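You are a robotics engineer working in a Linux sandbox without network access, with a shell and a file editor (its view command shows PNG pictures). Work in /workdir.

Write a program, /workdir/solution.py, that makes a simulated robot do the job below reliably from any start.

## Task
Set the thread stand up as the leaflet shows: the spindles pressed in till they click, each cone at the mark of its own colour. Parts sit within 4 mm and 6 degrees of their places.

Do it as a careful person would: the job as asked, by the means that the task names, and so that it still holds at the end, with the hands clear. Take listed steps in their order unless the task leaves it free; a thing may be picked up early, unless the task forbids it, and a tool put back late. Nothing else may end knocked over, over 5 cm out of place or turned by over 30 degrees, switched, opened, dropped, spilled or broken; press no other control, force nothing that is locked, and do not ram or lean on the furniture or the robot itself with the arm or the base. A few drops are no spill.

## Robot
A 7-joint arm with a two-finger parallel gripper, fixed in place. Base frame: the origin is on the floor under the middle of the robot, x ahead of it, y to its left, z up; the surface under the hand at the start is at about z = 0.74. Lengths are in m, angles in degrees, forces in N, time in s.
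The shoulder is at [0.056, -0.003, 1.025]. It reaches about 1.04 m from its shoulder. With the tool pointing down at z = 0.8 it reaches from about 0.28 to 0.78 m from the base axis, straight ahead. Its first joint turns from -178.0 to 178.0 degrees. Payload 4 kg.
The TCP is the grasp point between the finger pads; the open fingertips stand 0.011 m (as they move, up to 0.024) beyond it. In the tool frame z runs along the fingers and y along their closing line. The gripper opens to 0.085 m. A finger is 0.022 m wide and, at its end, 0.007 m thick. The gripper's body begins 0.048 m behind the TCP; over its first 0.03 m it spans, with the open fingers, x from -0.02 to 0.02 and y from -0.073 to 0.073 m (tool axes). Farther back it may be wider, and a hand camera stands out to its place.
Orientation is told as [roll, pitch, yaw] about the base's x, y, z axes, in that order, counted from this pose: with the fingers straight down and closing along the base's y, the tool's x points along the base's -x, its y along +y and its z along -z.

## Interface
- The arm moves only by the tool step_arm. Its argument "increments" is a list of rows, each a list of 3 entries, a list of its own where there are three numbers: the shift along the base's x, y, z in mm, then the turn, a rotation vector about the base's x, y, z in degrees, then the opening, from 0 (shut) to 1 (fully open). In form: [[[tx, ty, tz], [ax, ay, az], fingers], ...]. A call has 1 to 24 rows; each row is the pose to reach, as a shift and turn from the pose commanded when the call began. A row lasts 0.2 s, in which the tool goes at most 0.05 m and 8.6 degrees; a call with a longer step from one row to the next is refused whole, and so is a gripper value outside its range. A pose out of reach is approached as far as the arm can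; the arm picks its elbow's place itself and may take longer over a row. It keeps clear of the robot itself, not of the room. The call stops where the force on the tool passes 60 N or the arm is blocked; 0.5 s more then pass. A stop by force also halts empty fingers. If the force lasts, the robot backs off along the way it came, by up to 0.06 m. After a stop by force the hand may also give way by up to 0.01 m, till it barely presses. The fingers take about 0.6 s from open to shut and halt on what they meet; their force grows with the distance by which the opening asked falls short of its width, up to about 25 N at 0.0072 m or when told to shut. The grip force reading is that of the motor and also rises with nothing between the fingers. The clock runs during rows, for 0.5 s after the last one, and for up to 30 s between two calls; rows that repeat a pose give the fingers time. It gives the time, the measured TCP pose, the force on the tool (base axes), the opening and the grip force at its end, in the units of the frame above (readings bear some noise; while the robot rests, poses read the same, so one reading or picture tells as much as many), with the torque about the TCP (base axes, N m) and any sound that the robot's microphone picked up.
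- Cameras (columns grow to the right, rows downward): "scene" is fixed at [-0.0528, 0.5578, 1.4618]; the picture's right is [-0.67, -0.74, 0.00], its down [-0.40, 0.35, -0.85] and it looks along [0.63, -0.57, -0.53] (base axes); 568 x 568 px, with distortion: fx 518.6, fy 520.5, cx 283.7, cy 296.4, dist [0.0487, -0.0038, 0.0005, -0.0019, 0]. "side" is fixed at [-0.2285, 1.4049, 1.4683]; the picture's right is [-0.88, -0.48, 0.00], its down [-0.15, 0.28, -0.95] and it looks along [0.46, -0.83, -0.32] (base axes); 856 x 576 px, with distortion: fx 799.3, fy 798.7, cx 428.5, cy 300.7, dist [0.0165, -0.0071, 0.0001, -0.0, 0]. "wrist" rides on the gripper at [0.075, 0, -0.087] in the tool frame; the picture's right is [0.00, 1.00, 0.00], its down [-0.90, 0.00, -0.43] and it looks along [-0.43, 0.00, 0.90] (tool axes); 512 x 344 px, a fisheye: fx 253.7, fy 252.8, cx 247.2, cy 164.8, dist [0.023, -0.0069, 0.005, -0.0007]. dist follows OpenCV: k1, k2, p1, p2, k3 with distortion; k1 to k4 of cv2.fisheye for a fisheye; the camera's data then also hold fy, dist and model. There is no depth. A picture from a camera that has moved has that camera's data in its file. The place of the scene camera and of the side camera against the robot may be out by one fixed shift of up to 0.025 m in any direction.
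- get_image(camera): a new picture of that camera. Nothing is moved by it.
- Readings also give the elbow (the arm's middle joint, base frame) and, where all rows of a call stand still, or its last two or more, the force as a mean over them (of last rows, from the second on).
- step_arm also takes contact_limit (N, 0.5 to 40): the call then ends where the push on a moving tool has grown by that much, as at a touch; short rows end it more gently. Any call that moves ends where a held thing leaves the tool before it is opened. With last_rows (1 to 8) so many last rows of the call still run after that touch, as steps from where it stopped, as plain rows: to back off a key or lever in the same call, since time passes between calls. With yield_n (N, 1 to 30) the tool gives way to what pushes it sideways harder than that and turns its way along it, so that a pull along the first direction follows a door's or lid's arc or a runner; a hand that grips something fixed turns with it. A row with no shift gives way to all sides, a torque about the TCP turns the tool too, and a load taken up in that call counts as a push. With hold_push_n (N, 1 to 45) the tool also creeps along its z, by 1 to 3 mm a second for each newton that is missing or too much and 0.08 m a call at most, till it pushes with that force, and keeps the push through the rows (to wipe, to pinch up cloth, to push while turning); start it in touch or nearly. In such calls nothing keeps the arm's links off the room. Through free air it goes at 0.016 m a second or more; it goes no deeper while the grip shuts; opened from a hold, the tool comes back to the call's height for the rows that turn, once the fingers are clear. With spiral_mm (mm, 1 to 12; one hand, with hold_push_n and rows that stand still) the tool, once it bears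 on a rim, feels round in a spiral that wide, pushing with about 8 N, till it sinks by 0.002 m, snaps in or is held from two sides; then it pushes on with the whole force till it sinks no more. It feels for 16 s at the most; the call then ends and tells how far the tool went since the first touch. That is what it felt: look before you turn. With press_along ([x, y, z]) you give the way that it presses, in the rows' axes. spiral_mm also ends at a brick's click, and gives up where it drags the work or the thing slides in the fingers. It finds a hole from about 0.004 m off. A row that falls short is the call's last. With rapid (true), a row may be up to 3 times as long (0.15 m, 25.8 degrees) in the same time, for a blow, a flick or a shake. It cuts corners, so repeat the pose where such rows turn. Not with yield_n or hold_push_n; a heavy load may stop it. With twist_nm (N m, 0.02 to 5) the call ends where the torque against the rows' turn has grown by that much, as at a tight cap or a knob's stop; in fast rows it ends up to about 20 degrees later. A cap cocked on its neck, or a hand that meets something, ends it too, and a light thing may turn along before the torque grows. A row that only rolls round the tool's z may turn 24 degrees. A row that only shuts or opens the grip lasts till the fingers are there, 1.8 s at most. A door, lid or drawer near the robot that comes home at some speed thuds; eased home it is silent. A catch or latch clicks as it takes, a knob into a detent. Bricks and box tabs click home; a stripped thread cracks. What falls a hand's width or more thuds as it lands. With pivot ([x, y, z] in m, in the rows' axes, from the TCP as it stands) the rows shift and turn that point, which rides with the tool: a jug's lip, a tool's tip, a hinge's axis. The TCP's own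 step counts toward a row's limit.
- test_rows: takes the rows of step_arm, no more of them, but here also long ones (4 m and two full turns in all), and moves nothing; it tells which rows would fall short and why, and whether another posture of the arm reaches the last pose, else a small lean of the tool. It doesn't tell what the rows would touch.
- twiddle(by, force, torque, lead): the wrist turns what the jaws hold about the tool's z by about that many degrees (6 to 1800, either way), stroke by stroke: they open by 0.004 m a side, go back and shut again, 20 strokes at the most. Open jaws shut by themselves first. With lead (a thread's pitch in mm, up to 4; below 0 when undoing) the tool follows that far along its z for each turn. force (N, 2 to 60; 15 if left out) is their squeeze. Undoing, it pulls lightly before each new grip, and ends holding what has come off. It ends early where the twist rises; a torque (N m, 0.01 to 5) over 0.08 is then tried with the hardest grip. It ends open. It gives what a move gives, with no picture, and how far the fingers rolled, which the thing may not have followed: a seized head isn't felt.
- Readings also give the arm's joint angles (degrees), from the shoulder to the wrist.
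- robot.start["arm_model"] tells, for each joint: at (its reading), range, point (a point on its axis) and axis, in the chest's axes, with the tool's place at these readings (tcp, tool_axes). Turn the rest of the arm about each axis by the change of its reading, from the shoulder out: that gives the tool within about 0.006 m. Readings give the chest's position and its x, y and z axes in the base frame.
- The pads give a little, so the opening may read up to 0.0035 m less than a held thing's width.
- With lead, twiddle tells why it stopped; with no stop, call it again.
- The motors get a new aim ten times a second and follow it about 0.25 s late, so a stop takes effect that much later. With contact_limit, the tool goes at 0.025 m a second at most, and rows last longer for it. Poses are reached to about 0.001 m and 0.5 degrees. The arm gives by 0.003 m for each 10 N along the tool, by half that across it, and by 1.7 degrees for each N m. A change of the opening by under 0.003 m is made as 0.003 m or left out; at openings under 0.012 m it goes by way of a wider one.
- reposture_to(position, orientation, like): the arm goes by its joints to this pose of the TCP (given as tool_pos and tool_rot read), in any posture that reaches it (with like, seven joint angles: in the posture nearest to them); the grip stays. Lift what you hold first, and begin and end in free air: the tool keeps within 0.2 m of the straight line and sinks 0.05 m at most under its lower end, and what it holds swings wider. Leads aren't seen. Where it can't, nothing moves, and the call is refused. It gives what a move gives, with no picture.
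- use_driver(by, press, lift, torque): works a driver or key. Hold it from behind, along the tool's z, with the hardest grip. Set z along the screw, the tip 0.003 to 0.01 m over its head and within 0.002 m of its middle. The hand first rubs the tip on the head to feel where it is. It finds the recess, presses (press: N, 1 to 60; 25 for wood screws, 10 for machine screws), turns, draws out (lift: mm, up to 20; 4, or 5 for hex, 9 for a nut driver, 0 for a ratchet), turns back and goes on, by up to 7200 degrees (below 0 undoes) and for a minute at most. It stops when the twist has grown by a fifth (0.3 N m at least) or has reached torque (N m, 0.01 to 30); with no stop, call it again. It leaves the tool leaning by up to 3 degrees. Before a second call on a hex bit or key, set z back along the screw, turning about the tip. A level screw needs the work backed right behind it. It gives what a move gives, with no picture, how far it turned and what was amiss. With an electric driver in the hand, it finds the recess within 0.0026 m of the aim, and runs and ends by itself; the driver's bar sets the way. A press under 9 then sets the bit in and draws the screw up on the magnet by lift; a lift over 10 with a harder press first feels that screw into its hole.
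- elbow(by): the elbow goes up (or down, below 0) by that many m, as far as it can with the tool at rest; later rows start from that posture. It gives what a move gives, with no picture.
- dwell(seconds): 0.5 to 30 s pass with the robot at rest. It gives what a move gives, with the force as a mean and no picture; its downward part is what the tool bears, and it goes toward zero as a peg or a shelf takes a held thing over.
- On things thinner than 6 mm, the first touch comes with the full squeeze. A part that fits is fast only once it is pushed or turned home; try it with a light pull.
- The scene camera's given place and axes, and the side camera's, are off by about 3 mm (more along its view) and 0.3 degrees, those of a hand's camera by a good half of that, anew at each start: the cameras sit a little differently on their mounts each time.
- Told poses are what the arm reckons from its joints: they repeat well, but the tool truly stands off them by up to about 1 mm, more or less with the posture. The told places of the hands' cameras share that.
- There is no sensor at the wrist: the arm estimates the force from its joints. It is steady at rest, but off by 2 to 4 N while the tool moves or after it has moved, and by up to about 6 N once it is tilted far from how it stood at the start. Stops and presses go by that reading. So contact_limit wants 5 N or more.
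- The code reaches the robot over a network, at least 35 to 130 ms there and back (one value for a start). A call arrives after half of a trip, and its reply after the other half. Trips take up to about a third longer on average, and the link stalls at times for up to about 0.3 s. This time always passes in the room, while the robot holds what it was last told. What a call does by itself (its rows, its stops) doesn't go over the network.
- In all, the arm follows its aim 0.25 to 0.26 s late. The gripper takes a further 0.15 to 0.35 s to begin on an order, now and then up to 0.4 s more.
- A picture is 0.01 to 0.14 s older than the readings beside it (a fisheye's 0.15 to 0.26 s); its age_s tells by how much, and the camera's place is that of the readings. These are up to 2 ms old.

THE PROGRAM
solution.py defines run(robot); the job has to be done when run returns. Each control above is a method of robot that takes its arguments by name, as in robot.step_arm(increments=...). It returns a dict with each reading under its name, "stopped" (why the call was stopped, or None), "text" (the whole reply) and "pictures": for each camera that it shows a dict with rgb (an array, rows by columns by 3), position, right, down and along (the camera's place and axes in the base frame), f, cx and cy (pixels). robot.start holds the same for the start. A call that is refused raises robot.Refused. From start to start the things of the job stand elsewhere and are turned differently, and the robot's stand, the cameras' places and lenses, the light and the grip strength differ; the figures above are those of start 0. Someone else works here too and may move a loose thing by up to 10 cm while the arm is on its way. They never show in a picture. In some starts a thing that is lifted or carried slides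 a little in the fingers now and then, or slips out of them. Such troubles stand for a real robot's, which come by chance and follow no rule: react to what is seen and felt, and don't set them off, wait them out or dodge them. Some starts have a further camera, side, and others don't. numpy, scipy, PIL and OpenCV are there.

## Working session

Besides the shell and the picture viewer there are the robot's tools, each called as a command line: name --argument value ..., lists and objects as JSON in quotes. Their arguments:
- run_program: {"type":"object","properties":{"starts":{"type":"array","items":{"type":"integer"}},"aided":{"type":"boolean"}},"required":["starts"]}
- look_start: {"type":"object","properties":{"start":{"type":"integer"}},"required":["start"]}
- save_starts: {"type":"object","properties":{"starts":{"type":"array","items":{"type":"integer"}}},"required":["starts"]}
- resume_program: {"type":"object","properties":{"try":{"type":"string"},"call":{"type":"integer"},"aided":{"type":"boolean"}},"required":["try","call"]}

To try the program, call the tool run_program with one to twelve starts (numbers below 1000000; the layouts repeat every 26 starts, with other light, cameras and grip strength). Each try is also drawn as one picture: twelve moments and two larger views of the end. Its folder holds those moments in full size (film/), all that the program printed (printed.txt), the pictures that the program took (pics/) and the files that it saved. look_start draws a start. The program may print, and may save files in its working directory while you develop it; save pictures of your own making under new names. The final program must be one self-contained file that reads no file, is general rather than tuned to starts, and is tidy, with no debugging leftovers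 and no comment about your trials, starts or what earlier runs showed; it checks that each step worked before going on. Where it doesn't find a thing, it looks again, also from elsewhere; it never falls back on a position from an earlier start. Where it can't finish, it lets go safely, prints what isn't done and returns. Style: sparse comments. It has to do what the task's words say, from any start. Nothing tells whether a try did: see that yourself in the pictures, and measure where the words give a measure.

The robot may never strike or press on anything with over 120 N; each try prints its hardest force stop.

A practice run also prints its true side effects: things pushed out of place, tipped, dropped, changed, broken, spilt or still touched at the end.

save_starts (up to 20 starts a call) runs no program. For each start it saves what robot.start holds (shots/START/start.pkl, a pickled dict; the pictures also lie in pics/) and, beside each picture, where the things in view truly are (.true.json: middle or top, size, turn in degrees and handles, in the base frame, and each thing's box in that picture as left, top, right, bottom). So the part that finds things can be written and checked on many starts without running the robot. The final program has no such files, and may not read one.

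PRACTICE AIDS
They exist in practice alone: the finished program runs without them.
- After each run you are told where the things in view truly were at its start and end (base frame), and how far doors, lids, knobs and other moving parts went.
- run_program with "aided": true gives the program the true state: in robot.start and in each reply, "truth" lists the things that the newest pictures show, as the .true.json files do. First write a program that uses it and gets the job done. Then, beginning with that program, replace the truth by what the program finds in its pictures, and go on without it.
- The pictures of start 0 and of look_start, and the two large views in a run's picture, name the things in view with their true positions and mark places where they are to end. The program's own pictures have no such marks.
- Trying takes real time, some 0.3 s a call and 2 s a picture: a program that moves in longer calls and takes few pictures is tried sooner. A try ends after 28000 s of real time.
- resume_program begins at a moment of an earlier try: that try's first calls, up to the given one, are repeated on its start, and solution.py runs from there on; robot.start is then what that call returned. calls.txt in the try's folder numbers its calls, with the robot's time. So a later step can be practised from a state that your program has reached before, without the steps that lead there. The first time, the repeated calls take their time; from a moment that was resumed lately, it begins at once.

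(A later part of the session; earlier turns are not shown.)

```bash
cd /workdir && cat src/60_arm.py src/70_planning.py src/75_choices.py
```

```text
SHOULDER = np.array([0.06, 0.0, 1.025])
UPPER_ARM, FOREARM, WRIST = 0.4208, 0.3143, 0.3095
JOINT_LIMITS = np.array([170, 120, 165, 138, 160, 110, 166])
FULL_GAP = 0.085


class Setback(Exception):
    """A step did not work out, but may be tried again."""


class Missing(Setback):
    """A search of the whole table was in vain."""


def azimuth(p):
    return heading(p - SHOULDER)


def forearm_at(joints):
    upper = rot_z(joints[0]) @ rot_y(joints[1])
    return Pose(SHOULDER + UPPER_ARM * upper[:, 2], upper @ rot_z(-joints[2]) @ rot_y(joints[3]))


def tool_at(joints):
    hand = rot_z(-joints[4]) @ rot_y(joints[5]) @ rot_z(180 - joints[6])
    return forearm_at(joints) @ Pose(FOREARM * UP + WRIST * hand[:, 2], hand)


def joints_for(tool, swivel, flip):
    """Joint angles for a tool pose with the elbow swung aside by swivel degrees, or None."""
    wrist = tool.p - WRIST * tool.axis - SHOULDER
    span = norm(wrist)
    if not 0.26 < span < UPPER_ARM + FOREARM - 0.016:
        return None
    ahead = wrist / span
    aside = rot_z(heading(ahead)) @ EY
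    out = np.cos(np.radians(swivel)) * np.cross(ahead, aside) + np.sin(np.radians(swivel)) * aside
    cosine = (UPPER_ARM ** 2 + span ** 2 - FOREARM ** 2) / (2 * UPPER_ARM * span)
    upper = cosine * ahead + np.sqrt(1 - cosine ** 2) * out
    joints, frame = [], np.eye(3)
    for link, way, sign in ((upper, 1, 1), (wrist - UPPER_ARM * upper, -1, 1), (tool.axis, -1, flip)):
        local = frame.T @ link
        around, bend = heading(sign * local), sign * angle(local, UP)
        joints += [way * around, bend]
        frame = frame @ rot_z(around) @ rot_y(bend)
    joints = np.array(joints + [-heading(frame.T @ -tool.R[:, 0])])
    return joints if (np.abs(joints) < JOINT_LIMITS).all() else None


def posture(tools, near=None):
    """The easiest posture for the first pose from which the others can be reached in a line: its strain and joints."""
    best = (np.inf, None)
    for flip, swivel in itertools.product((1, -1), (0, -15, 15, -30, 30, -50, 50)):
        strain = abs(swivel) / 30 + (flip < 0) / 2
        if strain > best[0]:
            continue
        chain = [joints_for(tool, swivel, flip) for tool in tools]
        if any(joints is None or np.abs(joints - chain[0]).max() > 70 for joints in chain[:1] + chain):
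            continue
        strain += sum(max(0, 20 - abs(joints[5])) / 10 for joints in chain)
        if near is not None:
            strain += np.abs(chain[0] - near).max() / 100
        best = min(best, (strain, chain[0]), key=lambda option: option[0])
    return best


class Arm:
    """The robot's controls, in terms of tool poses."""

    def __init__(self, robot):
        self.robot, self.lens, self.clicked = robot, Lens(), False
        self.note(robot.start)
        self.aim, self.opening = self.tool, self.gap

    def note(self, reply, goal=None):
        R = Rotation.from_euler("xyz", reply["tool_rot"], degrees=True).as_matrix()
        self.tool = Pose(reply["tool_pos"], R @ TOOL_DOWN)
        self.gap, self.joints = reply["finger_gap"], np.array(reply["joint angles"])
        self.stopped = reply.get("stopped") or ""
        self.clicked |= any(word in str(reply.get("heard")) for word in ("snap", "click"))
        miss = np.inf if goal is None or self.stopped else norm(goal.p - self.tool.p) + 0.1 * norm(rotvec(goal.R @ self.tool.R.T))
        self.aim = goal if miss < 0.0018 else self.tool
        return miss < 0.006

    def move(self, goal, opening=None, step=0.04, rest=1, **options):
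        """Goes in a straight line; tells whether the tool got there."""
        self.opening = self.opening if opening is None else opening
        shift, spin = 1000 * (goal.p - self.aim.p), np.degrees(rotvec(goal.R @ self.aim.R.T))
        count = int(np.clip(np.ceil(max(norm(shift) / 1000 / step, norm(spin) / 8)), 1, 24 - rest))
        shares = [min(1, (i + 1) / count) for i in range(count + rest)]
        rows = [[(s * shift).tolist(), (s * spin).tolist(), float(min(1, self.opening / FULL_GAP))] for s in shares]
        return self.note(self.robot.step_arm(increments=rows, **options), goal)

    def fingers(self, opening):
        self.move(self.aim, opening)

    def feel_down(self, force, radius):
        """Presses down and searches in a spiral for a way in."""
        self.move(self.aim, rest=2, hold_push_n=force, spiral_mm=radius, press_along=[0, 0, -1])
        self.aim = self.tool

    def swing(self, goal, joints):
        """Goes by the joints; tells whether the tool got there."""
        angles = Rotation.from_matrix(goal.R @ TOOL_DOWN).as_euler("xyz", degrees=True)
        try:
            reply = self.robot.reposture_to(position=goal.p.tolist(), orientation=angles.tolist(), like=joints.tolist())
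        except self.robot.Refused:
            self.stopped = ""
            return False
        return self.note(reply, goal)

    def look(self):
        return View(self.robot.get_image(camera="wrist")["pictures"]["wrist"], self.lens, self.tool, self.gap)


@functools.lru_cache
def hand_balls(gap):
    """Balls that cover the hand, as rows of centre and radius in the tool frame."""
    pieces = finger_boxes(gap)
    tips, links = (np.vstack([filled(corners) for corners in some]) for some in (pieces[:2], pieces[2:]))
    balls = [(*p, 0) for p in np.vstack(pieces[:2] + [thinned(tips, 0.009)])]
    balls += [(*p, 0.005 * ramp(fingertip(gap) - p[2], 0.02, 0.05)) for p in thinned(links, 0.012)]
    balls += [(0, y, -0.07, 0.023) for y in (-0.03, 0, 0.03)]
    balls += [(0, 0, z, 0.05) for z in np.arange(-0.105, -0.34, -0.03)]
    balls += [(0.08, 0, -0.1, 0.03), (0.05, 0, -0.12, 0.02), (-0.05, 0, -0.11, 0.03)]
    return np.array(balls + [(0.058, y, -0.165, 0.028) for y in (-0.03, 0, 0.03)])


def skin_balls(shape, pose=Pose([0, 0, 0]), radius=0.0):
    return np.column_stack([pose @ shape.skin, np.full(len(shape.skin), radius)])


FOREARM_BALLS = np.array([(0, 0, z, 0.05) for z in np.linspace(0.1, FOREARM, 6)])


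def clearance(balls, tools, things, margins=0.0):
    """The least room between the things and the balls, carried through these tool poses, beyond the margin for each."""
    points = np.vstack([tool @ balls[:, :3] for tool in tools])
    radii = np.add.outer(np.broadcast_to(margins, len(tools)), balls[:, 3]).ravel()
    room = 0.05
    for shape, pose in things:
        near = np.linalg.norm(points - pose @ shape.middle, axis=1) - radii < shape.size + room
        if near.any():
            room = min(room, (shape.distance(pose.inverse() @ points[near]) - radii[near]).min())
    return room


def lowest(balls, tools):
    return min(((tool @ balls[:, :3])[:, 2] - balls[:, 3]).min() for tool in tools)


def farthest(balls, tools):
    return max((np.linalg.norm((tool @ balls[:, :3])[:, :2], axis=1) + balls[:, 3]).max() for tool in tools)


def stance_cost(tool, lift, gap, things):
    """How awkward it is for the hand to come straight down to this pose; infinite where it cannot."""
    strain, joints = posture([tool, tool.shifted(lift * UP)])
    balls = hand_balls(gap)
    if strain == np.inf or lowest(balls[balls[:, 2] < -0.03], [tool]) < TABLE + 0.02:
        return np.inf
    room = min(clearance(balls, [tool.shifted(z * UP) for z in np.linspace(0, lift, 5)], things),
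               clearance(FOREARM_BALLS, [forearm_at(joints)], things) - 0.015)
    return np.inf if room < 0.003 else strain + 300 * max(0, 0.018 - room)


def bearing_cost(tool):
    """The hand works best with its camera on the robot's side."""
    return abs(wrap(heading(tool.R @ EY) - 90 - azimuth(tool.p) - 25)) / 60


def cheapest(options, extra):
    """Of (cost, option) pairs, the one whose cost with extra(option) is least, as such a pair."""
    best = (np.inf, None)
    for cost, option in sorted(options, key=lambda pair: pair[0]):
        if cost >= best[0]:
            break
        best = min(best, (cost + extra(option), option), key=lambda pair: pair[0])
    return best


# heights: where on its axis a part is gripped; bite: how far the fingertips pass that point; lean: of the hand to that axis
Grip = collections.namedtuple("Grip", "heights bite width opening lean")
GRIPS = {"spindle": Grip((0.08, 0.068, 0.052, 0.036), 0.022, 0.009, 0.03, 15),
         "pad": Grip((0.003,), 0.007, 0.0465, 0.066, 20),
         "holder": Grip((0.028,), 0.012, 0.028, 0.048, 15),
         "cone": Grip((0.07, 0.082), 0.014, 0.045, 0.066, 15),
         "mast": Grip((0.23, 0.165), 0.022, 0.012, 0.036, 20),
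         "guide": Grip((0.015,), 0.008, 0.024, 0.044, 15)}
Grasp = collections.namedtuple("Grasp", "pose held height lean")


def grasps(part):
    """The ways to take a part between the fingers, each with its cost."""
    grip, shape = GRIPS[part.kind], part.shape
    poses = [part.pose]
    if part.kind in ("mast", "pad"):
        poses.append(part.pose @ Pose([0, 0, shape.height], rot_y(180)))
    rolls = {"guide": (0,), "mast": (0, 90, 180, 270)}.get(part.kind, range(0, 360, 10))
    foot = (part.pose @ shape.skin)[:, 2].min()
    floors = [foot + 0.001]
    if part.kind == "pad":
        # the fingertips have to go right down beside a pad; on a peg it has room for them below it
        perched = foot > TABLE + 0.0105 and not -0.0025 < foot - TABLE - PLATE < 0.01
        floors = [foot] + [foot - 0.008] * int(perched)
    for pose, roll, floor in itertools.product(poses, rolls, floors):
        if part.round and pose.tilt > 20:
            pose = Pose(pose.p, rot_z(heading(pose.axis)) @ rot_y(pose.tilt))
        pose = pose @ Pose([0, 0, 0], rot_z(roll))
        for (rank, height), lean in itertools.product(enumerate(grip.heights), range(-175, 180, 5)):
            R = pose.R @ tool_rotation(0, lean)
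            if -R[2, 2] < 0.6 or (part.kind == "guide" and pose.tilt < 45 and not 0 <= lean <= 45):
                continue
            point = pose @ [0, 0, height]
            dip = 0.011 * abs(R[2, 0]) + (grip.width / 2 + 0.007) * abs(R[2, 1])
            bite = min(grip.bite, (point[2] - floor - dip) / -R[2, 2])
            if bite + 0.011 * abs(R[2, 0]) < 0.0015 or (part.kind == "pad" and bite < 0.002):
                continue
            tool = Pose(point - (fingertip(grip.width) - bite) * R[:, 2], R)
            cost = abs(abs(lean) - grip.lean) / 15 + 2 * (lean < 0) + 3 * abs(R[2, 1]) + 150 * (grip.bite - bite)
            sideways = pose.tilt > 45
            cost += abs(rank - (sideways and part.kind != "cone")) + bearing_cost(tool) * (0.3 if sideways else 1)
            cost += 20 * max(0, 0.8 + R[2, 2]) * sideways
            yield cost, Grasp(pose, tool.inverse() @ pose, height, lean)


def route(start, joints, goal, goal_joints, balls, things):
    """Poses with their joints by which the arm can swing to the goal, clear of all things, over the table and fairly low."""
    ends = [(end.p, clearance(balls, [end], things) - 0.002) for end in (start, goal)]
    floor = min(TABLE + 0.05, lowest(balls, [start, goal]) - 0.003)
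    bound = max(0.92, farthest(balls, [start, goal]) + 0.01)

    def aside(tool, height, radius):
        out = (tool.p - SHOULDER) * (1, 1, 0)
        return tool.at_height(max(tool.p[2], height)).shifted(-unit(out) * max(0, norm(out) - radius))

    def clear(a, qa, b, qb):
        errors = a.p - tool_at(qa).p, b.p - tool_at(qb).p
        shares = np.linspace(0, 1, int(max(norm(b.p - a.p) / 0.012, np.abs(qb - qa).max() / 4)) + 3)
        tools = [tool_at(qa + s * (qb - qa)).shifted((1 - s) * errors[0] + s * errors[1]) for s in shares]
        # only straight over the ends may the hand be as near to things as it is there
        margins = [min(0.02, *[room + 0.4 * norm((tool.p - p)[:2]) for p, room in ends]) for tool in tools]
        return (lowest(balls, tools) > floor and farthest(balls, tools) < bound and clearance(balls, tools, things, margins) > 0
                and clearance(FOREARM_BALLS, [forearm_at(qa + s * (qb - qa)) for s in shares], things) > 0.015)

    low = min(start.p[2], goal.p[2])
    for rise, radius in sorted(itertools.product((0, 0.04, 0.08, 0.13, 0.19, 0.26, 0.34), (1, 0.52, 0.42)),
                               key=lambda way: way[0] + (0.06 if way[1] < 1 else 0) + (0.03 if way[1] < 0.5 else 0)):
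        path = [(start, joints)]
        for end, inward in ((start, 1), (start, radius), (goal, radius), (goal, 1)):
            stop = aside(end, low + rise, inward)
            if min(norm(stop.p - path[-1][0].p), norm(stop.p - goal.p)) > 0.01:
                _, q = posture([stop], joints if end is start else goal_joints)
                path += [(stop, q)] if q is not None else []
        path.append((goal, goal_joints))
        if all(clear(*a, *b) for a, b in zip(path, path[1:])):
            return path[1:]
    return None


def headroom(shape, pose, tool, least=0.0):
    """How far the hand has to rise for its fingertips to be above a part."""
    return max(0.05, least, (pose @ shape.skin)[:, 2].max() - (tool @ [0, 0, fingertip(0)])[2] + 0.018)


def tool_for(held, pose, spin):
    return pose @ Pose([0, 0, 0], rot_z(spin)) @ held.inverse()


def placement(part, held, pose, rise, things):
    """The easiest way to bring a held part down to a pose: its cost, the turn about the part's axis and the drop left."""
    spins = {"guide": (0,), "mast": (0, 90, 180, 270)}.get(part.kind, range(0, 360, 10))
    drops = (0.002, 0.005, 0.008, 0.012, 0.018, 0.026) if part.kind == "pad" else (0,)
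    # the camera must not see a pad edge-on
    most_lean = {"pad": 42, "guide": 82}.get(part.kind, 66)
    gap, options = GRIPS[part.kind].opening, []
    for spin, drop in itertools.product(spins, drops):
        tool = tool_for(held, pose.shifted(drop * UP), spin)
        lean = angle(tool.axis, -UP)
        if lean < most_lean and lowest(hand_balls(gap), [tool]) > TABLE:
            options.append((bearing_cost(tool) + max(0, lean - 35) / 15 + 300 * drop + 3 * abs(tool.R[2, 1]), (spin, drop)))

    def extra(option):
        tool = tool_for(held, pose.shifted(option[1] * UP), option[0])
        return stance_cost(tool, headroom(part.shape, pose, tool, rise), gap, things)

    return cheapest(options, extra)


def parking(part, held, base, things):
    """The best way to set a part down on the bare table for a new grip: its cost and the tool's pose."""
    stances = [(0, 0, 0)] if part.kind in ("pad", "holder", "cone", "guide") else []
    if part.kind == "guide":
        # let go while it stands aslant on its eyes, an overturned guide drops right way up
        stances += [(2 + slant / 20, -slant, toward) for slant in (45, 60, 72) for toward in range(0, 360, 45)]
    elif part.kind != "pad":
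        tilt = 96 if part.kind in ("holder", "cone") else 90
        stances += [(cost, tilt, way * toward) for cost, toward in ((2, 90), (3, 120), (3, 60)) for way in (1, -1)]
    spots, options = [base @ [x, y, 0] for x in (-0.14, -0.21) for y in (0, -0.07, 0.07)], []
    for (cost, tilt, toward), spot in itertools.product(stances, spots):
        pose = resting(part.shape, spot, tilt, azimuth(spot) + toward, TABLE)
        if clearance(skin_balls(part.shape), [pose], things) > 0.03:
            options.append((cost + 4 * norm(spot - spots[0]), pose))
    cost, pose = cheapest(options, lambda pose: placement(part, held, pose, 0, things)[0])
    if pose:
        spin, drop = placement(part, held, pose, 0, things)[1]
        return cost, tool_for(held, pose.shifted(drop * UP), spin)
    balls = np.vstack([hand_balls(GRIPS[part.kind].opening), skin_balls(part.shape, held)])
    tools = [Pose(spot, tool_rotation(azimuth(spot) + 20, 10)) for spot in spots]
    tools = [tool.shifted((TABLE - lowest(balls, [tool])) * UP) for tool in tools]
    return 20, max(tools, key=lambda tool: clearance(balls, [tool], things))


def choose_grasp(part, rise, things, onward):
    """The best grasp, given what the rest will cost with the part held so; None if there is none."""
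    gap, known = GRIPS[part.kind].opening, {}

    def extra(grasp):
        tool = grasp.pose @ grasp.held.inverse()
        key = grasp.height, grasp.lean, round(grasp.held.p[2] / 0.003)
        if known.get(key) == np.inf:
            return np.inf
        lift = headroom(part.shape, grasp.pose, tool, rise)
        cost = stance_cost(tool, lift, gap, things)
        way_down = [tool.shifted(z * UP) for z in np.linspace(0, lift, 5)]
        if cost == np.inf or clearance(hand_balls(gap), way_down, [(part.shape, grasp.pose)]) < 0.003:
            return np.inf
        if key not in known:
            known[key] = onward(grasp.held)
        return cost + known[key] + 2 * sum(norm(rotvec(tool.R @ other.R.T)) < 0.3 for other in part.shunned)

    return cheapest(grasps(part), extra)[1]
```

```bash
cd /workdir && cat src/80_bench.py src/85_hand.py
```

```text
Seat = collections.namedtuple("Seat", "kind slot")
# heights of a part's foot over the table where it enters its seat and where it is home, and how far it may stand proud
Levels = collections.namedtuple("Levels", "entry home proud")
LEVELS = {"spindle": Levels(PLATE, 0.006, 0.004), "pad": Levels(0.1, PLATE, 0.015), "holder": Levels(0.1, 0.026, 0.006),
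          "cone": Levels(0.1, 0.026, 0.008), "mast": Levels(SOCKET_TOP, PLATE, 0.008), "guide": Levels(0.27, 0.252, 0.005)}
SEATS = [Seat(kind, slot) for kind in LEVELS for slot in ((None,) if kind in ("mast", "guide") else range(3))]


def stroke(seat):
    return LEVELS[seat.kind].entry - LEVELS[seat.kind].home


class Bench:
    """What is known about the things on the table."""

    def __init__(self):
        self.base = self.leaflet = self.colours = None
        self.parts, self.racks, self.voids, self.mounted = [], [], [], {}

    def unpack(self, base, views):
        self.base, self.colours = base, mark_colours(base, views)
        self.parts = ([Part("cone", cone_shape(colour), colour) for colour in COLOURS]
                      + [Part(kind, shape) for kind, shape in (("holder", HOLDER), ("pad", PAD)) for _ in SLOTS]
                      + [Part("guide", guide_shape(self.colours)), Part("mast", MAST)]
                      + [Part("spindle", SPINDLE) for _ in SLOTS])

    def things(self, but=None):
        """What the hand has to keep clear of; the fingertips may come nearer to the stand's plate than to the rest."""
        known = [(part.shape, part.pose) for part in self.parts if part is not but]
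        known += [(BASE, self.base and self.base.shifted(-0.0025 * UP)), (LEAFLET, self.leaflet)]
        return [(shape, pose) for shape, pose in known + self.racks if pose]

    def screens(self, point, but=None, reach=0.13):
        """The parts that may hide something at this point."""
        return [(part.shape, part.pose) for part in self.parts
                if part.pose and part is not but and norm((part.middle - point)[:2]) < reach]

    def suited(self, seat):
        """The loose parts that belong in a seat."""
        return [part for part in self.parts if part.kind == seat.kind and part not in self.mounted.values()
                and (not part.colour or part.colour == self.colours[seat.slot])]

    def describe(self, seat):
        place = f" at the {self.colours[seat.slot]} mark" if self.colours and seat.slot is not None else ""
        return seat.kind + place

    def entry(self, seat):
        """The pose of a part that is about to enter its seat."""
        spot = (SOCKET_X, 0) if seat.slot is None else (0, SLOTS[seat.slot])
        return self.base @ Pose([*spot, LEVELS[seat.kind].entry])

    def home(self, seat):
        return self.entry(seat).shifted(-stroke(seat) * UP)

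    def in_line(self, part, seat):
        """Whether a part stands upright in or over its seat; the guide's weight leans the mast a little."""
        if not part.pose or part.pose.tilt > (22 if part.kind == "pad" else 10):
            return False
        if part.kind == "guide" and abs(wrap(part.pose.yaw - self.base.yaw)) > 10:
            return False
        return norm((part.pose.p - self.home(seat).p)[:2]) < (0.011 if part.kind == "guide" else 0.007)

    def seated(self, part, seat):
        return self.in_line(part, seat) and part.pose.p[2] - self.home(seat).p[2] < LEVELS[seat.kind].proud

    def move_base(self, pose):
        change, self.base = pose @ self.base.inverse(), pose
        for part in self.mounted.values():
            part.pose = change @ part.pose

    def track_base(self, views, screens=()):
        """Measures the stand again; False if the views show that it is not where it was."""
        screens = self.screens(self.base.p, reach=0.2) + list(screens)
        for doubt, enough in ((1, 0.25), (4, 0.35)):
            fit = Fit(BASE, self.base, views, (0.002 * doubt, 0.002 * doubt, 0.0003), (0.05, 0.05, 0.5 * doubt), screens=screens)
            if fit.lengths.max() < 250:
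                return True
            if fit.support > enough:
                self.move_base(fit.pose.levelled())
                return True
        return False

    def track(self, part, guess, views, shift, tilt):
        """Measures a part near a guess, and forgets its place if it is not there."""
        fit = refit(part, guess, views, shift, tilt, self.screens(guess.p, but=part))
        sunk = max(0, TABLE - (fit.pose @ part.shape.skin)[:, 2].min())
        part.pose = fit.pose.shifted(sunk * UP) if (fit.proof if len(views) > 1 else fit.support) > 0.2 else None
        part.hint = guess @ part.shape.middle
        return fit

    def taken(self, shape, pose, but=None):
        """Whether a thing of this shape and pose would lie within a known one or under the leaflet."""
        points = pose @ shape.skin
        behind, along, _ = self.leaflet.inverse() @ (pose @ shape.middle)
        if behind > -0.003 and abs(along) < 0.22:
            return True
        inside = np.zeros(len(points), bool)
        for other, place in self.things(but):
            if norm(place @ other.middle - pose @ shape.middle) < other.size + shape.size and other not in RACKS.values():
                inside |= other.distance(place.inverse() @ points) < (-0.001 if other is BASE else 0.004)
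        return inside.mean() > 0.4

    def detect(self, views, lost, fallen=True):
        """Looks through the views for these parts, first as they usually stand, then fallen."""
        for thorough, name in itertools.product({False, fallen}, dict.fromkeys(part.name for part in lost)):
            alike = [part for part in lost if part.name == name and not part.pose]
            if not alike:
                continue
            # a rod is easily seen in the edges of another one or of a cone
            known = [(part.shape, part.pose) for part in self.parts if part.pose and (part.rod or part.colour)]
            shown = [view.beside(known) for view in views] if alike[0].rod else views
            tries = [(self.lifted(alike[0].shape, pose), *doubt) for pose, *doubt in guesses(alike[0], shown, thorough)]
            tries += [guess for seat in SEATS if seat.kind == alike[0].kind for guess in self.perches(seat, thorough)]
            fits = [self.try_guess(alike[0], shown, *guess) for guess in tries]
            for fit in sorted(filter(None, fits), key=lambda fit: -fit.proof):
                if alike and self.credible(alike[0], fit, 0.25 if thorough and not alike[0].colour else 0.2):
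                    alike.pop().pose = fit.pose

    def perches(self, seat, thorough):
        """Guesses at a part that is in its seat or, if thorough, stuck on its way in."""
        if not thorough:
            return [(self.home(seat), 0.003, 2)]
        stances = [(share, np.eye(3)) for share in (0.3, 0.65, 1)]
        if seat.kind == "pad":
            stances += [(0.95, rot_z(toward) @ rot_y(30)) for toward in range(0, 360, 60)]
        return [(self.home(seat) @ Pose(share * stroke(seat) * UP, R), (0.003, 0.003, 0.012), 6) for share, R in stances]

    def credible(self, part, fit, least):
        """Whether a fit shows a real part; where a nearer look has found nothing, it takes more to believe it."""
        middle = fit.pose @ part.shape.middle
        doubts = sum(name == part.name and norm(place - middle) < 0.02 for name, place in self.voids)
        floor = (fit.pose @ part.shape.skin)[:, 2].min() - TABLE
        highest = 0.28 if part.kind == "guide" else 0.11
        return fit.proof > least + 0.1 * doubts and -0.006 < floor < highest and not self.taken(part.shape, fit.pose)

    def forget(self, part):
        """Marks a part as having to be looked for, first where it was thought to be."""
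        part.hint, part.pose = part.middle, None

    def on_stand(self, point):
        x, y, _ = self.base.inverse() @ point
        return BASE.distance(np.array([x, y, PLATE / 2])) < 0

    def reopen(self, seat):
        part = self.mounted.pop(seat)
        part.hint, part.pose = self.home(seat) @ part.shape.middle, None

    def lifted(self, shape, pose):
        """Raises a guess that was made for the table where the stand's plate lies under it."""
        return pose.shifted((PLATE - 0.003) * UP) if self.on_stand(pose @ shape.middle) else pose

    def try_guess(self, part, views, guess, shift, tilt):
        middle = guess @ part.shape.middle
        if self.taken(part.shape, guess):
            return None
        near = sorted((view for view in views if view.sees(middle)[0]), key=lambda view: view.pixel_size(middle))[:4]
        return refit(part, guess, near, shift, tilt, self.screens(middle)) if len(near) > 1 else None

    def note_racks(self):
        """Spindles and mast that stand at the outset do so in racks."""
        for kind, rack in RACKS.items():
            poses = [part.pose for part in self.parts if part.kind == kind and part.pose and part.pose.tilt < 5]
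            for pose in poses:
                row = max((other.p - pose.p for other in poses), key=norm)
                self.racks.append((rack, Pose(pose.p, rot_z(heading(row) + 90 if row.any() else pose.yaw))))


def aimed_at(point, yaw, lean, distance):
    R = tool_rotation(yaw, lean)
    return Pose(point - distance * R[:, 2], R)


class Hand:
    """The arm with what it carries, moving clear of the things on the bench."""

    def __init__(self, robot, bench):
        self.arm, self.bench = Arm(robot), bench
        self.part = self.held = self.gripped = self.pivot = self.grip_gap = None

    def balls(self):
        balls = hand_balls(round(self.arm.gap, 3))
        return np.vstack([balls, skin_balls(self.part.shape, self.held, 0.003)]) if self.part else balls

    def room(self, tool):
        return clearance(self.balls(), [tool], self.bench.things())

    def load(self):
        return [(self.part.shape, self.arm.tool @ self.held)] if self.part else []

    def persist(self, move):
        """Makes a move; if it is stopped for a lost grip that turns out to hold, goes on."""
        for _ in range(4):
            if move():
                return True
            if not self.part or "left the tool" not in self.arm.stopped:
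                break
            self.arm.move(self.arm.aim)
            self.look()
        return False

    def move(self, goal, **options):
        return self.persist(lambda: self.arm.move(goal, **options))

    def lower(self, height, force=6):
        """Goes straight down until something is felt; tells how far short it ended."""
        for _ in range(2):
            self.move(self.arm.aim.at_height(height), contact_limit=force)
            if self.arm.tool.p[2] - height < 0.0045:
                break
        return self.arm.tool.p[2] - height

    def go(self, goal, joints=None):
        """Takes a clear way to a pose in free air; tells whether it got there."""
        arm = self.arm
        joints = posture([goal], arm.joints)[1] if joints is None else joints
        if joints is None or self.room(goal) < 0.003:
            return False
        path = route(arm.aim, arm.joints, goal, joints, self.balls(), self.bench.things())
        return path is not None and all(self.leg(*stop) for stop in path)

    def go_above(self, tool, height):
        """Goes to a height over a pose, in a posture from which the hand can come straight down."""
        above = tool.shifted(height * UP)
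        return self.go(above, posture([above, tool], self.arm.joints)[1])

    def leg(self, goal, joints):
        """One stretch of a way, straight in the joints; a long one is taken in halves."""
        arm = self.arm
        span = np.abs(joints - arm.joints).max()
        if span < 20 and norm(goal.p - arm.aim.p) < 0.09:
            return self.move(goal, step=0.025)
        if span < 70 and self.persist(lambda: arm.swing(goal, joints)):
            return True
        if span < 70 and arm.stopped:
            return False
        if span < 12:
            return self.move(goal, step=0.025)
        halfway = (arm.joints + joints) / 2
        return self.leg(tool_at(halfway), halfway) and self.leg(goal, joints)

    def look(self):
        """Takes a picture, and checks in it how a carried part sits in the fingers."""
        view = self.arm.look()
        if self.part and not self.see_load(view):
            part, self.part = self.part, None
            part.hint = (self.arm.tool @ self.held) @ part.shape.middle
            self.arm.fingers(GRIPS[part.kind].opening)
            raise Setback(f"the {part.name} slipped from the fingers")
        return view

    def see_load(self, view):
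        """Measures how the carried part has slid or swung; False if it is no longer between the fingers."""
        if self.arm.gap < 0.004:
            return False
        shape = {"pad": PINCHED_PAD, "mast": HELD_MAST}.get(self.part.kind, self.part.shape)
        closing, last = view.tool.R @ EY, view.tool @ self.held
        between = view.tool @ [(x, 0, fingertip(view.gap) - z) for x in (-0.009, 0, 0.009) for z in np.arange(0, 0.036, 0.003)]

        def fit_from(held, doubt, swing):
            pose = view.tool @ held
            axes = np.column_stack([np.cross(closing, pose.axis), closing, pose.axis])
            fit = Fit(shape, pose, [view], (0.0008 * doubt, 0.0004, 0.004 * doubt), (0.4, swing, 0.01), axes, view.tool @ self.pivot)
            fit.support *= shape.distance(fit.pose.inverse() @ between).min() < 0.002
            return fit

        fit = fit_from(self.gripped, 1, 0.5 if shape is HELD_MAST else 2.5)
        slid = [self.gripped @ Pose(by * UP) for by in ((0, -0.015, -0.03, 0.015) if self.part.rod else (0,))]
        if fit.support < 0.3:
            swung = [Pose(self.pivot, rot_y(a)) @ held.shifted(-self.pivot) for held in slid for a in range(-60, 61, 15)]
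            others, margin = [fit_from(held, 3, 7) for held in swung + [self.held]], 0.1
        else:
            others, margin = [fit] + [fit_from(held, 1, 2) for held in slid], 0.045
        other = max(others, key=lambda fit: fit.support - 0.003 * angle(fit.pose.axis, last.axis))
        if other.support > max(0.2, fit.support + margin):
            fit, self.gripped = other, view.tool.inverse() @ other.pose
        if fit.support > 0.15:
            self.held = view.tool.inverse() @ fit.pose
        return fit.support > 0.15 or (self.part.kind != "pad" and abs(self.arm.gap - self.grip_gap) < 0.003)

    def peek(self, tool):
        """A picture from beside a tool pose, to give depth to the one taken from the pose itself."""
        side, back = tool.R @ EY, -rot_z(azimuth(tool.p)) @ EX
        for (z, x), way in itertools.product(((0.025, 0), (0, 0), (0.025, 0.04)), (1, -1)):
            goal = tool.shifted(way * 0.04 * side + z * UP + x * back)
            if self.room(goal) > 0.012 and self.go(goal):
                return [self.look()]
        return []

    def pinch(self, width):
        """Gives felt a light squeeze, to just this width."""
        for _ in range(3):
            self.arm.fingers(width + 0.008)
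            self.arm.fingers(width)
            if abs(self.arm.gap - width) < 0.0012:
                return

    def take(self, part, grasp):
        """Shuts the fingers on a part that stands between them."""
        grip, point = GRIPS[part.kind], grasp.height * UP
        if part.kind == "pad":
            self.pinch(grip.width)
        else:
            self.arm.fingers(0)
        if not 0.7 * grip.width < self.arm.gap < 1.3 * grip.width:
            self.arm.fingers(grip.opening)
            raise Setback(f"the fingers missed the {part.name}")
        seen = self.arm.tool.inverse() @ (grasp.pose @ point)
        self.held = self.gripped = grasp.held.shifted((seen - grasp.held @ point) * (1, 0, 1))
        self.part, self.pivot, self.grip_gap, part.pose = part, self.held @ point, self.arm.gap, None

    def lift(self, height):
        """Raises what was just taken; on the stand gently, so that a part that is fast does not take the stand along."""
        start, name = self.arm.aim, self.part.name
        gently = dict(contact_limit=8) if self.bench.on_stand((start @ self.held).p) else {}
        if not self.move(start.shifted(height * UP), step=0.015, **gently) and self.arm.stopped:
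            self.move(start)
            self.release()
            raise Setback(f"the {name} does not come free")
        self.look()

    def release(self, rise=0.0):
        """Lets go and draws straight up."""
        part, self.part = self.part, None
        part.pose = self.arm.tool @ self.held
        self.arm.fingers(GRIPS[part.kind].opening)
        self.arm.move(self.arm.aim.shifted(headroom(part.shape, part.pose, self.arm.tool, rise) * UP), step=0.02)

    def withdraw(self):
        """Draws straight up into free air."""
        if self.arm.tool.p[2] < TABLE + 0.32:
            goals = [self.arm.aim.shifted(rise * UP) for rise in (0.04, 0.07, 0.11)]
            self.arm.move(next((goal for goal in goals if self.room(goal) > 0.015), goals[-1]), step=0.02)

    def press(self, point, forces):
        """Presses straight down on a point with the shut fingertips, with one force after the other till it clicks."""
        arm = self.arm
        tools = [aimed_at(point, azimuth(point) + turned, 0, fingertip(0) + 0.03) for turned in (25, 70, 115, -25)]
        tool = min(tools, key=lambda tool: posture([tool, tool.shifted(-0.04 * UP)], arm.joints)[0])
        if not self.go(tool):
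            raise Setback("there is no way to press from above")
        arm.fingers(0)
        self.lower(tool.p[2] - 0.032)
        for force in forces:
            if not arm.clicked:
                arm.move(arm.aim, rest=8, hold_push_n=force)
        arm.move(tool.shifted(0.01 * UP))
        arm.fingers(0.04)
```

```bash
cd /workdir && cat src/90_job.py
```

```text
HOVER = 0.025


class Job:
    def __init__(self, robot):
        self.bench = Bench()
        self.hand = Hand(robot, self.bench)
        self.arm, self.hitches, self.misses = self.hand.arm, (Setback, robot.Refused), 0

    def lost(self):
        return [part for part in self.bench.parts if not part.pose and part is not self.hand.part]

    def look_from(self, tools):
        return [self.hand.look() for tool in tools if self.hand.go(tool)]

    def survey(self, radius):
        """Pictures of the whole table from above."""
        if not self.bench.base and self.arm.tool.p[2] < TABLE + 0.32:
            self.arm.move(self.arm.aim.at_height(TABLE + 0.34))
        bearings = sorted((-62, -42, -22, 0, 20, 40), reverse=azimuth(self.arm.tool.p) > -10)
        return self.look_from([Pose(SHOULDER + rot_z(b) @ [radius, 0, 0], tool_rotation(b + 15, 12)).at_height(TABLE + 0.33)
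                               for b in bearings])

    def look_over(self, place):
        """Nearer pictures of one patch of the table."""
        point, views = np.array([*place[:2], TABLE]), []
        distances = (0.34,) if any(part.kind == "mast" for part in self.lost()) else (0.21, 0.27, 0.34)
        for aside, lean in ((-0.06, 15), (0, 0), (0.06, 15)):
            spot = point + rot_z(azimuth(point)) @ [0, aside, 0]
            tools = (aimed_at(spot, azimuth(point) + 20, lean + more, d) for d in distances for more in (0, 15, 30, -15))
            if any(self.hand.go(tool) for tool in tools):
                views.append(self.hand.look())
        return views

    def find_stand(self):
        """Finds the stand, wherever it is now, and gives the pictures taken for that."""
        views, bench = [], self.bench
        for radius in (0.46, 0.36, 0.54):
            views += self.survey(radius)
            if views and not bench.base:
                self.arm.lens.whiten(views)
            if bench.base and bench.track_base(views, self.hand.load()):
                return views
            base = find_base(views, self.hand.load())
            if base and not bench.base:
                bench.unpack(base, views)
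            if base:
                bench.move_base(base)
                return views
        raise Missing("the stand is nowhere to be seen")

    def calibrate(self, views):
        """Finds the camera's true seat on the hand from how the stand looks in these views."""
        fit = Fit(BASE, self.bench.base, views, (0.004, 0.004, 0.0005), (0.1, 0.1, 1), lens=self.arm.lens, rounds=4)
        self.bench.move_base(fit.pose.levelled())
        for view in views:
            view.refresh()

    def get_bearings(self):
        bench = self.bench
        self.arm.fingers(FULL_GAP)
        views = self.find_stand()
        self.calibrate(views)
        bench.leaflet = find_leaflet(bench.base, views)
        bench.detect(views, self.lost(), fallen=False)
        hole = bench.base @ (PLATE * UP)
        stances = (20, 0, 0.16), (20, 35, 0.1), (20, 0, 0.08), (95, 10, 0.08), (170, -25, 0.09), (170, 0, 0.15)
        near = self.look_from([aimed_at(hole, azimuth(hole) + turned, lean, distance) for turned, lean, distance in stances])
        self.calibrate(views + near)
        for part in bench.parts:
            part.pose = None
        bench.detect(views + near[:1], self.lost())
        for part in self.lost():
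            with contextlib.suppress(Setback):
                self.search(part)
        bench.note_racks()

    def search(self, part):
        """Looks for a lost part or its like: where it was last, then over the whole table, then patch by patch."""
        if part.pose:
            return
        self.arm.fingers(FULL_GAP)
        patches = [np.array([x, y]) for y in np.arange(-0.55 - 0.1 * (self.misses % 2), 0.5, 0.2) for x in (0.3, 0.48, 0.68)]
        if part.hint is None:
            part.hint = next((other.middle for other in self.bench.parts if other.kind == part.kind and other.pose), None)
        if part.hint is not None:
            patches = [part.hint, None] + sorted(patches, key=lambda patch: norm(patch - part.hint[:2]))
        for place in patches + [None]:
            views = self.find_stand() if place is None else self.look_over(place)
            self.bench.detect(views, self.lost())
            if part.pose:
                return
            if place is not None and place is part.hint:
                self.bench.voids.append((part.name, place))
        self.misses += 1
        raise Missing(f"the {part.name} is nowhere to be seen")

    def plan_grasp(self, part, seat, rise):
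        """A grasp that leads straight to the seat or, failing that, to a spot where the part can be taken anew."""
        bench, things = self.bench, self.bench.things(but=part)
        sequels = (lambda held: placement(part, held, bench.home(seat), stroke(seat) + HOVER, things)[0],
                   lambda held: parking(part, held, bench.base, things)[0])
        # the racks are known only roughly, so at need the hand feels its way down beside them
        for obstacles, onward in itertools.product((things, [thing for thing in things if thing not in bench.racks]), sequels):
            grasp = choose_grasp(part, rise, obstacles, onward)
            if grasp:
                return grasp
        bench.forget(part)
        raise Setback(f"the {part.name} cannot be gripped where it is")

    def sight(self, part, grasp, views, shift, tilt):
        """Measures a part again; gives the grasp moved along with it."""
        before = part.pose
        fit = self.bench.track(part, before, views, shift, tilt)
        unseen = not part.pose or (fit.by_view[-1] < 0.08 and fit.lengths[-1] > 60)
        if unseen or (part.rod and self.bench.taken(part.shape, part.pose, but=part)):
            part.pose = None
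            self.bench.voids.append((part.name, part.hint))
            raise Setback(f"the {part.name} is not where it was seen")
        return grasp._replace(pose=part.pose @ before.inverse() @ grasp.pose)

    def pick(self, part, seat):
        hand, arm = self.hand, self.arm
        arm.fingers(GRIPS[part.kind].opening)
        rise = self.bench.entry(seat).p[2] + HOVER - part.pose.p[2] if self.bench.in_line(part, seat) else 0
        for _ in range(4):
            planned = self.plan_grasp(part, seat, rise)
            tool = planned.pose @ planned.held.inverse()
            lift = headroom(part.shape, planned.pose, tool, rise) * UP
            views = hand.peek(tool.shifted(lift))
            if not hand.go_above(tool, lift[2]):
                part.shunned.append(tool)
                self.bench.forget(part)
                raise Setback(f"there is no way to the {part.name}")
            views.append(hand.look())
            grasp = self.sight(part, planned, views, 0.004, 3 if part.pose.tilt < 10 else 6)
            change = planned.pose.inverse() @ grasp.pose
            if norm(change @ part.shape.middle - part.shape.middle) < 0.006 and norm(rotvec(change.R)) < 0.1:
                break
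        tool = grasp.pose @ grasp.held.inverse()
        hand.move(tool.shifted(lift))
        part.shunned.append(tool)
        lying = part.pose.tilt > 45
        short = hand.lower(tool.p[2] - 0.004 * (lying and part.rod), 8)
        if arm.tool.p[2] - tool.p[2] > (0.009 if lying else 0.004):
            raise Setback(f"the way down to the {part.name} is blocked")
        if lying and (arm.stopped or short > 0.002):
            hand.move(arm.aim.shifted(0.002 * UP))
        grasp = self.sight(part, grasp, views + [hand.look()], 0.0015, 1.5)
        tool = grasp.pose @ grasp.held.inverse()
        amiss = (tool.p - arm.tool.p) * (1, 1, part.kind == "pad")
        if norm(amiss) > 0.0012:
            hand.move(arm.aim.shifted(amiss))
        hand.take(part, grasp)
        hand.lift(lift[2])
        part.shunned.pop()

    def park(self):
        """Sets the carried part down on the bare table."""
        hand, part = self.hand, self.hand.part
        _, tool = parking(part, hand.held, self.bench.base, self.bench.things())
        if not hand.go_above(tool, 0.04):
            raise Setback(f"there is no way to set the {part.name} down")
        hand.look()
        hand.lower(tool.p[2] - 0.003)
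        hand.release()
        if part.kind == "guide":
            self.bench.forget(part)

    def insert(self, seat):
        """Brings the carried part over its seat and lowers it in; False if it needs a new grip for that."""
        hand, arm, bench, depth = self.hand, self.arm, self.bench, stroke(seat)

        def tool(height):
            return tool_for(hand.held, bench.entry(seat).shifted(height * UP), spin)

        for _ in range(5):
            _, way = placement(hand.part, hand.held, bench.home(seat), depth + HOVER, bench.things())
            if not way:
                return False
            (spin, drop), views = way, []
            if not hand.go_above(tool(drop - depth), HOVER + depth - drop):
                raise Setback(f"there is no way to the place of the {bench.describe(seat)}")
            for height in (0.006, 0.004):
                views.append(hand.look())
                if not bench.track_base(views, hand.load()):
                    self.find_stand()
                    break
                if norm(rotvec(tool(0).R @ arm.tool.R.T)) > 0.12:
                    break
                hand.move(tool(height), step=0.01)
            else:
                top, bottom = tool(0).p[2], tool(drop - depth).p[2]
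                if self.thread(top, bottom) if seat.kind == "pad" else self.sink(seat, bottom):
                    return True
                hand.move(arm.aim.at_height(tool(HOVER).p[2]), step=0.015)
        raise Setback(f"the {bench.describe(seat)} does not go in")

    def thread(self, top, bottom):
        """Works a pad onto its spindle; one that bears on the tip tilts in the fingers, away from where it has to go."""
        hand, arm = self.hand, self.arm
        pad = arm.tool @ hand.held
        for depth in (0.003, 0.005, 0.008, 0.013):
            aside = -0.0008 * unit(pad.axis * (1, 1, 0)) * (pad.tilt > 6 and depth < 0.01)
            hand.move(arm.aim.shifted(aside).at_height(top - depth), step=0.002)
            hand.look()
            pad = arm.tool @ hand.held
            if pad.tilt > 22:
                return False
        if pad.p[2] > self.bench.base.p[2] + LEVELS["pad"].entry - 0.007:
            return False
        hand.lower(bottom, 10)
        return True

    def sink(self, seat, height):
        """Lowers a part from the mouth of its seat, feeling for the way in if it bears on the rim."""
        hand, arm = self.hand, self.arm
        arm.clicked = False
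        if seat.kind in ("mast", "guide"):
            return self.peck(height)
        if hand.lower(height - 0.002) > 0.007:
            arm.feel_down(10, 4)
            if hand.lower(height - 0.002) > 0.007 and not arm.clicked:
                return False
        if seat.kind == "spindle" and not arm.clicked:
            arm.move(arm.aim.shifted(-0.008 * UP), contact_limit=20)
        return True

    def peck(self, height):
        """Tries spots around the aim one by one, as the mast would only swing along with a rubbing search."""
        hand, mouth = self.hand, self.arm.aim
        for spot in [mouth] + [mouth.shifted(rot_z(toward) @ [0.002, 0, 0]) for toward in (0, 180, 90, 270)]:
            if spot is not mouth:
                hand.move(self.arm.aim.at_height(mouth.p[2]))
                hand.move(spot)
            if hand.lower(height - 0.003) < 0.014:
                return True
        return False

    def measure(self, part, seat):
        """Looks how a part that was let go sits in its seat; twice if need be, as it may still be sliding down."""
        bench, left = self.bench, part.pose
        if part.kind == "spindle" and self.arm.clicked:
            part.pose = bench.home(seat)
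            return
        for _ in range(2):
            views = [self.hand.look()] + self.hand.peek(self.arm.aim)
            bench.track_base(views)
            bench.track(part, Pose(bench.home(seat).p, align(left.axis, UP) @ left.R), views, 0.002, 2)
            if not part.pose:
                bench.track(part, left, views, 0.008, 8)
            if bench.seated(part, seat):
                return

    def mount(self, part, seat):
        hand, arm, bench = self.hand, self.arm, self.bench
        arm.clicked = False
        if not bench.seated(part, seat):
            self.pick(part, seat)
            if not self.insert(seat):
                self.park()
                return
            hand.release(stroke(seat) + HOVER)
            self.measure(part, seat)
        if bench.in_line(part, seat):
            top = part.pose @ (part.shape.height * UP)
            if part.kind == "spindle" and not arm.clicked:
                hand.press(top, (20, 32, 45))
                self.measure(part, seat)
                if not arm.clicked and part.tries < 3:
                    raise Setback(f"the {bench.describe(seat)} did not click")
            elif part.kind == "guide" and not bench.seated(part, seat):
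                hand.press(top, (12,))
                self.measure(part, seat)
        if not bench.seated(part, seat):
            raise Setback(f"the {bench.describe(seat)} does not sit right")
        bench.mounted[seat] = part

    def open_seats(self):
        return [seat for seat in SEATS if seat not in self.bench.mounted]

    def urgency(self, part, seat):
        """First what is in its seat or has fallen on the stand, then what gave least trouble, the nearest part to the farthest seat."""
        bench = self.bench
        return (not bench.in_line(part, seat), part.tries - 3 * bench.on_stand(part.middle),
                round(norm(part.pose.p - bench.base.p), 3), -norm(part.pose.p - bench.home(seat).p))

    def mount_next(self, kind):
        bench = self.bench
        if self.hand.part:
            self.park()
        for part in self.lost():
            if part.kind == kind:
                self.search(part)
        pairs = [(part, seat) for seat in self.open_seats() if seat.kind == kind for part in bench.suited(seat)]
        part, seat = min(pairs, key=lambda pair: self.urgency(*pair))
        part.tries += 1
        self.mount(part, seat)

    def inspect(self):
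        """Looks at the finished stand from the front, and reopens the seats whose parts are not in them."""
        bench = self.bench
        self.arm.fingers(FULL_GAP)
        spots = [bench.base @ [0, y, 0.15] for y in (-0.06, 0.06, 0)]
        views = self.look_from([aimed_at(spot, azimuth(spot) + 15, 35, 0.24) for spot in spots])
        bench.track_base(views)
        for seat in SEATS:
            if views and seat.kind in ("cone", "guide"):
                part = bench.mounted[seat]
                bench.track(part, part.pose, views, 0.002, 2)
                if not bench.seated(part, seat):
                    bench.reopen(seat)
        if Seat("guide", None) not in bench.mounted:
            bench.reopen(Seat("mast", None))

    def assemble(self):
        """Takes the leaflet's steps in order, trying each again after a setback."""
        self.get_bearings()
        spare = collections.Counter({kind: 14 for kind in LEVELS})
        while self.open_seats():
            kind = self.open_seats()[0].kind
            spare[kind] -= 1
            try:
                self.mount_next(kind)
            except self.hitches as hitch:
                spare[kind] -= 6 * isinstance(hitch, Missing)
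                if spare[kind] <= 0:
                    raise
                print(f"Trying again: {hitch}.")
                self.hand.withdraw()
            if not self.open_seats():
                self.inspect()
            if spare[kind] < 0:
                return

    def let_go(self):
        """Sets down what is still carried and takes the hand clear."""
        with contextlib.suppress(*self.hitches):
            self.hand.withdraw()
            if self.hand.part:
                self.park()
        if self.hand.part:
            self.hand.lower(TABLE + 0.02)
            self.hand.release()
        self.hand.withdraw()


def run(robot):
    job = Job(robot)
    try:
        job.assemble()
    except job.hitches as hitch:
        print(f"Giving up: {hitch}.")
    job.let_go()
    undone = [job.bench.describe(seat) for seat in job.open_seats()]
    print("Not done: " + ", ".join(undone) + "." if undone else "The thread stand is set up.")
```

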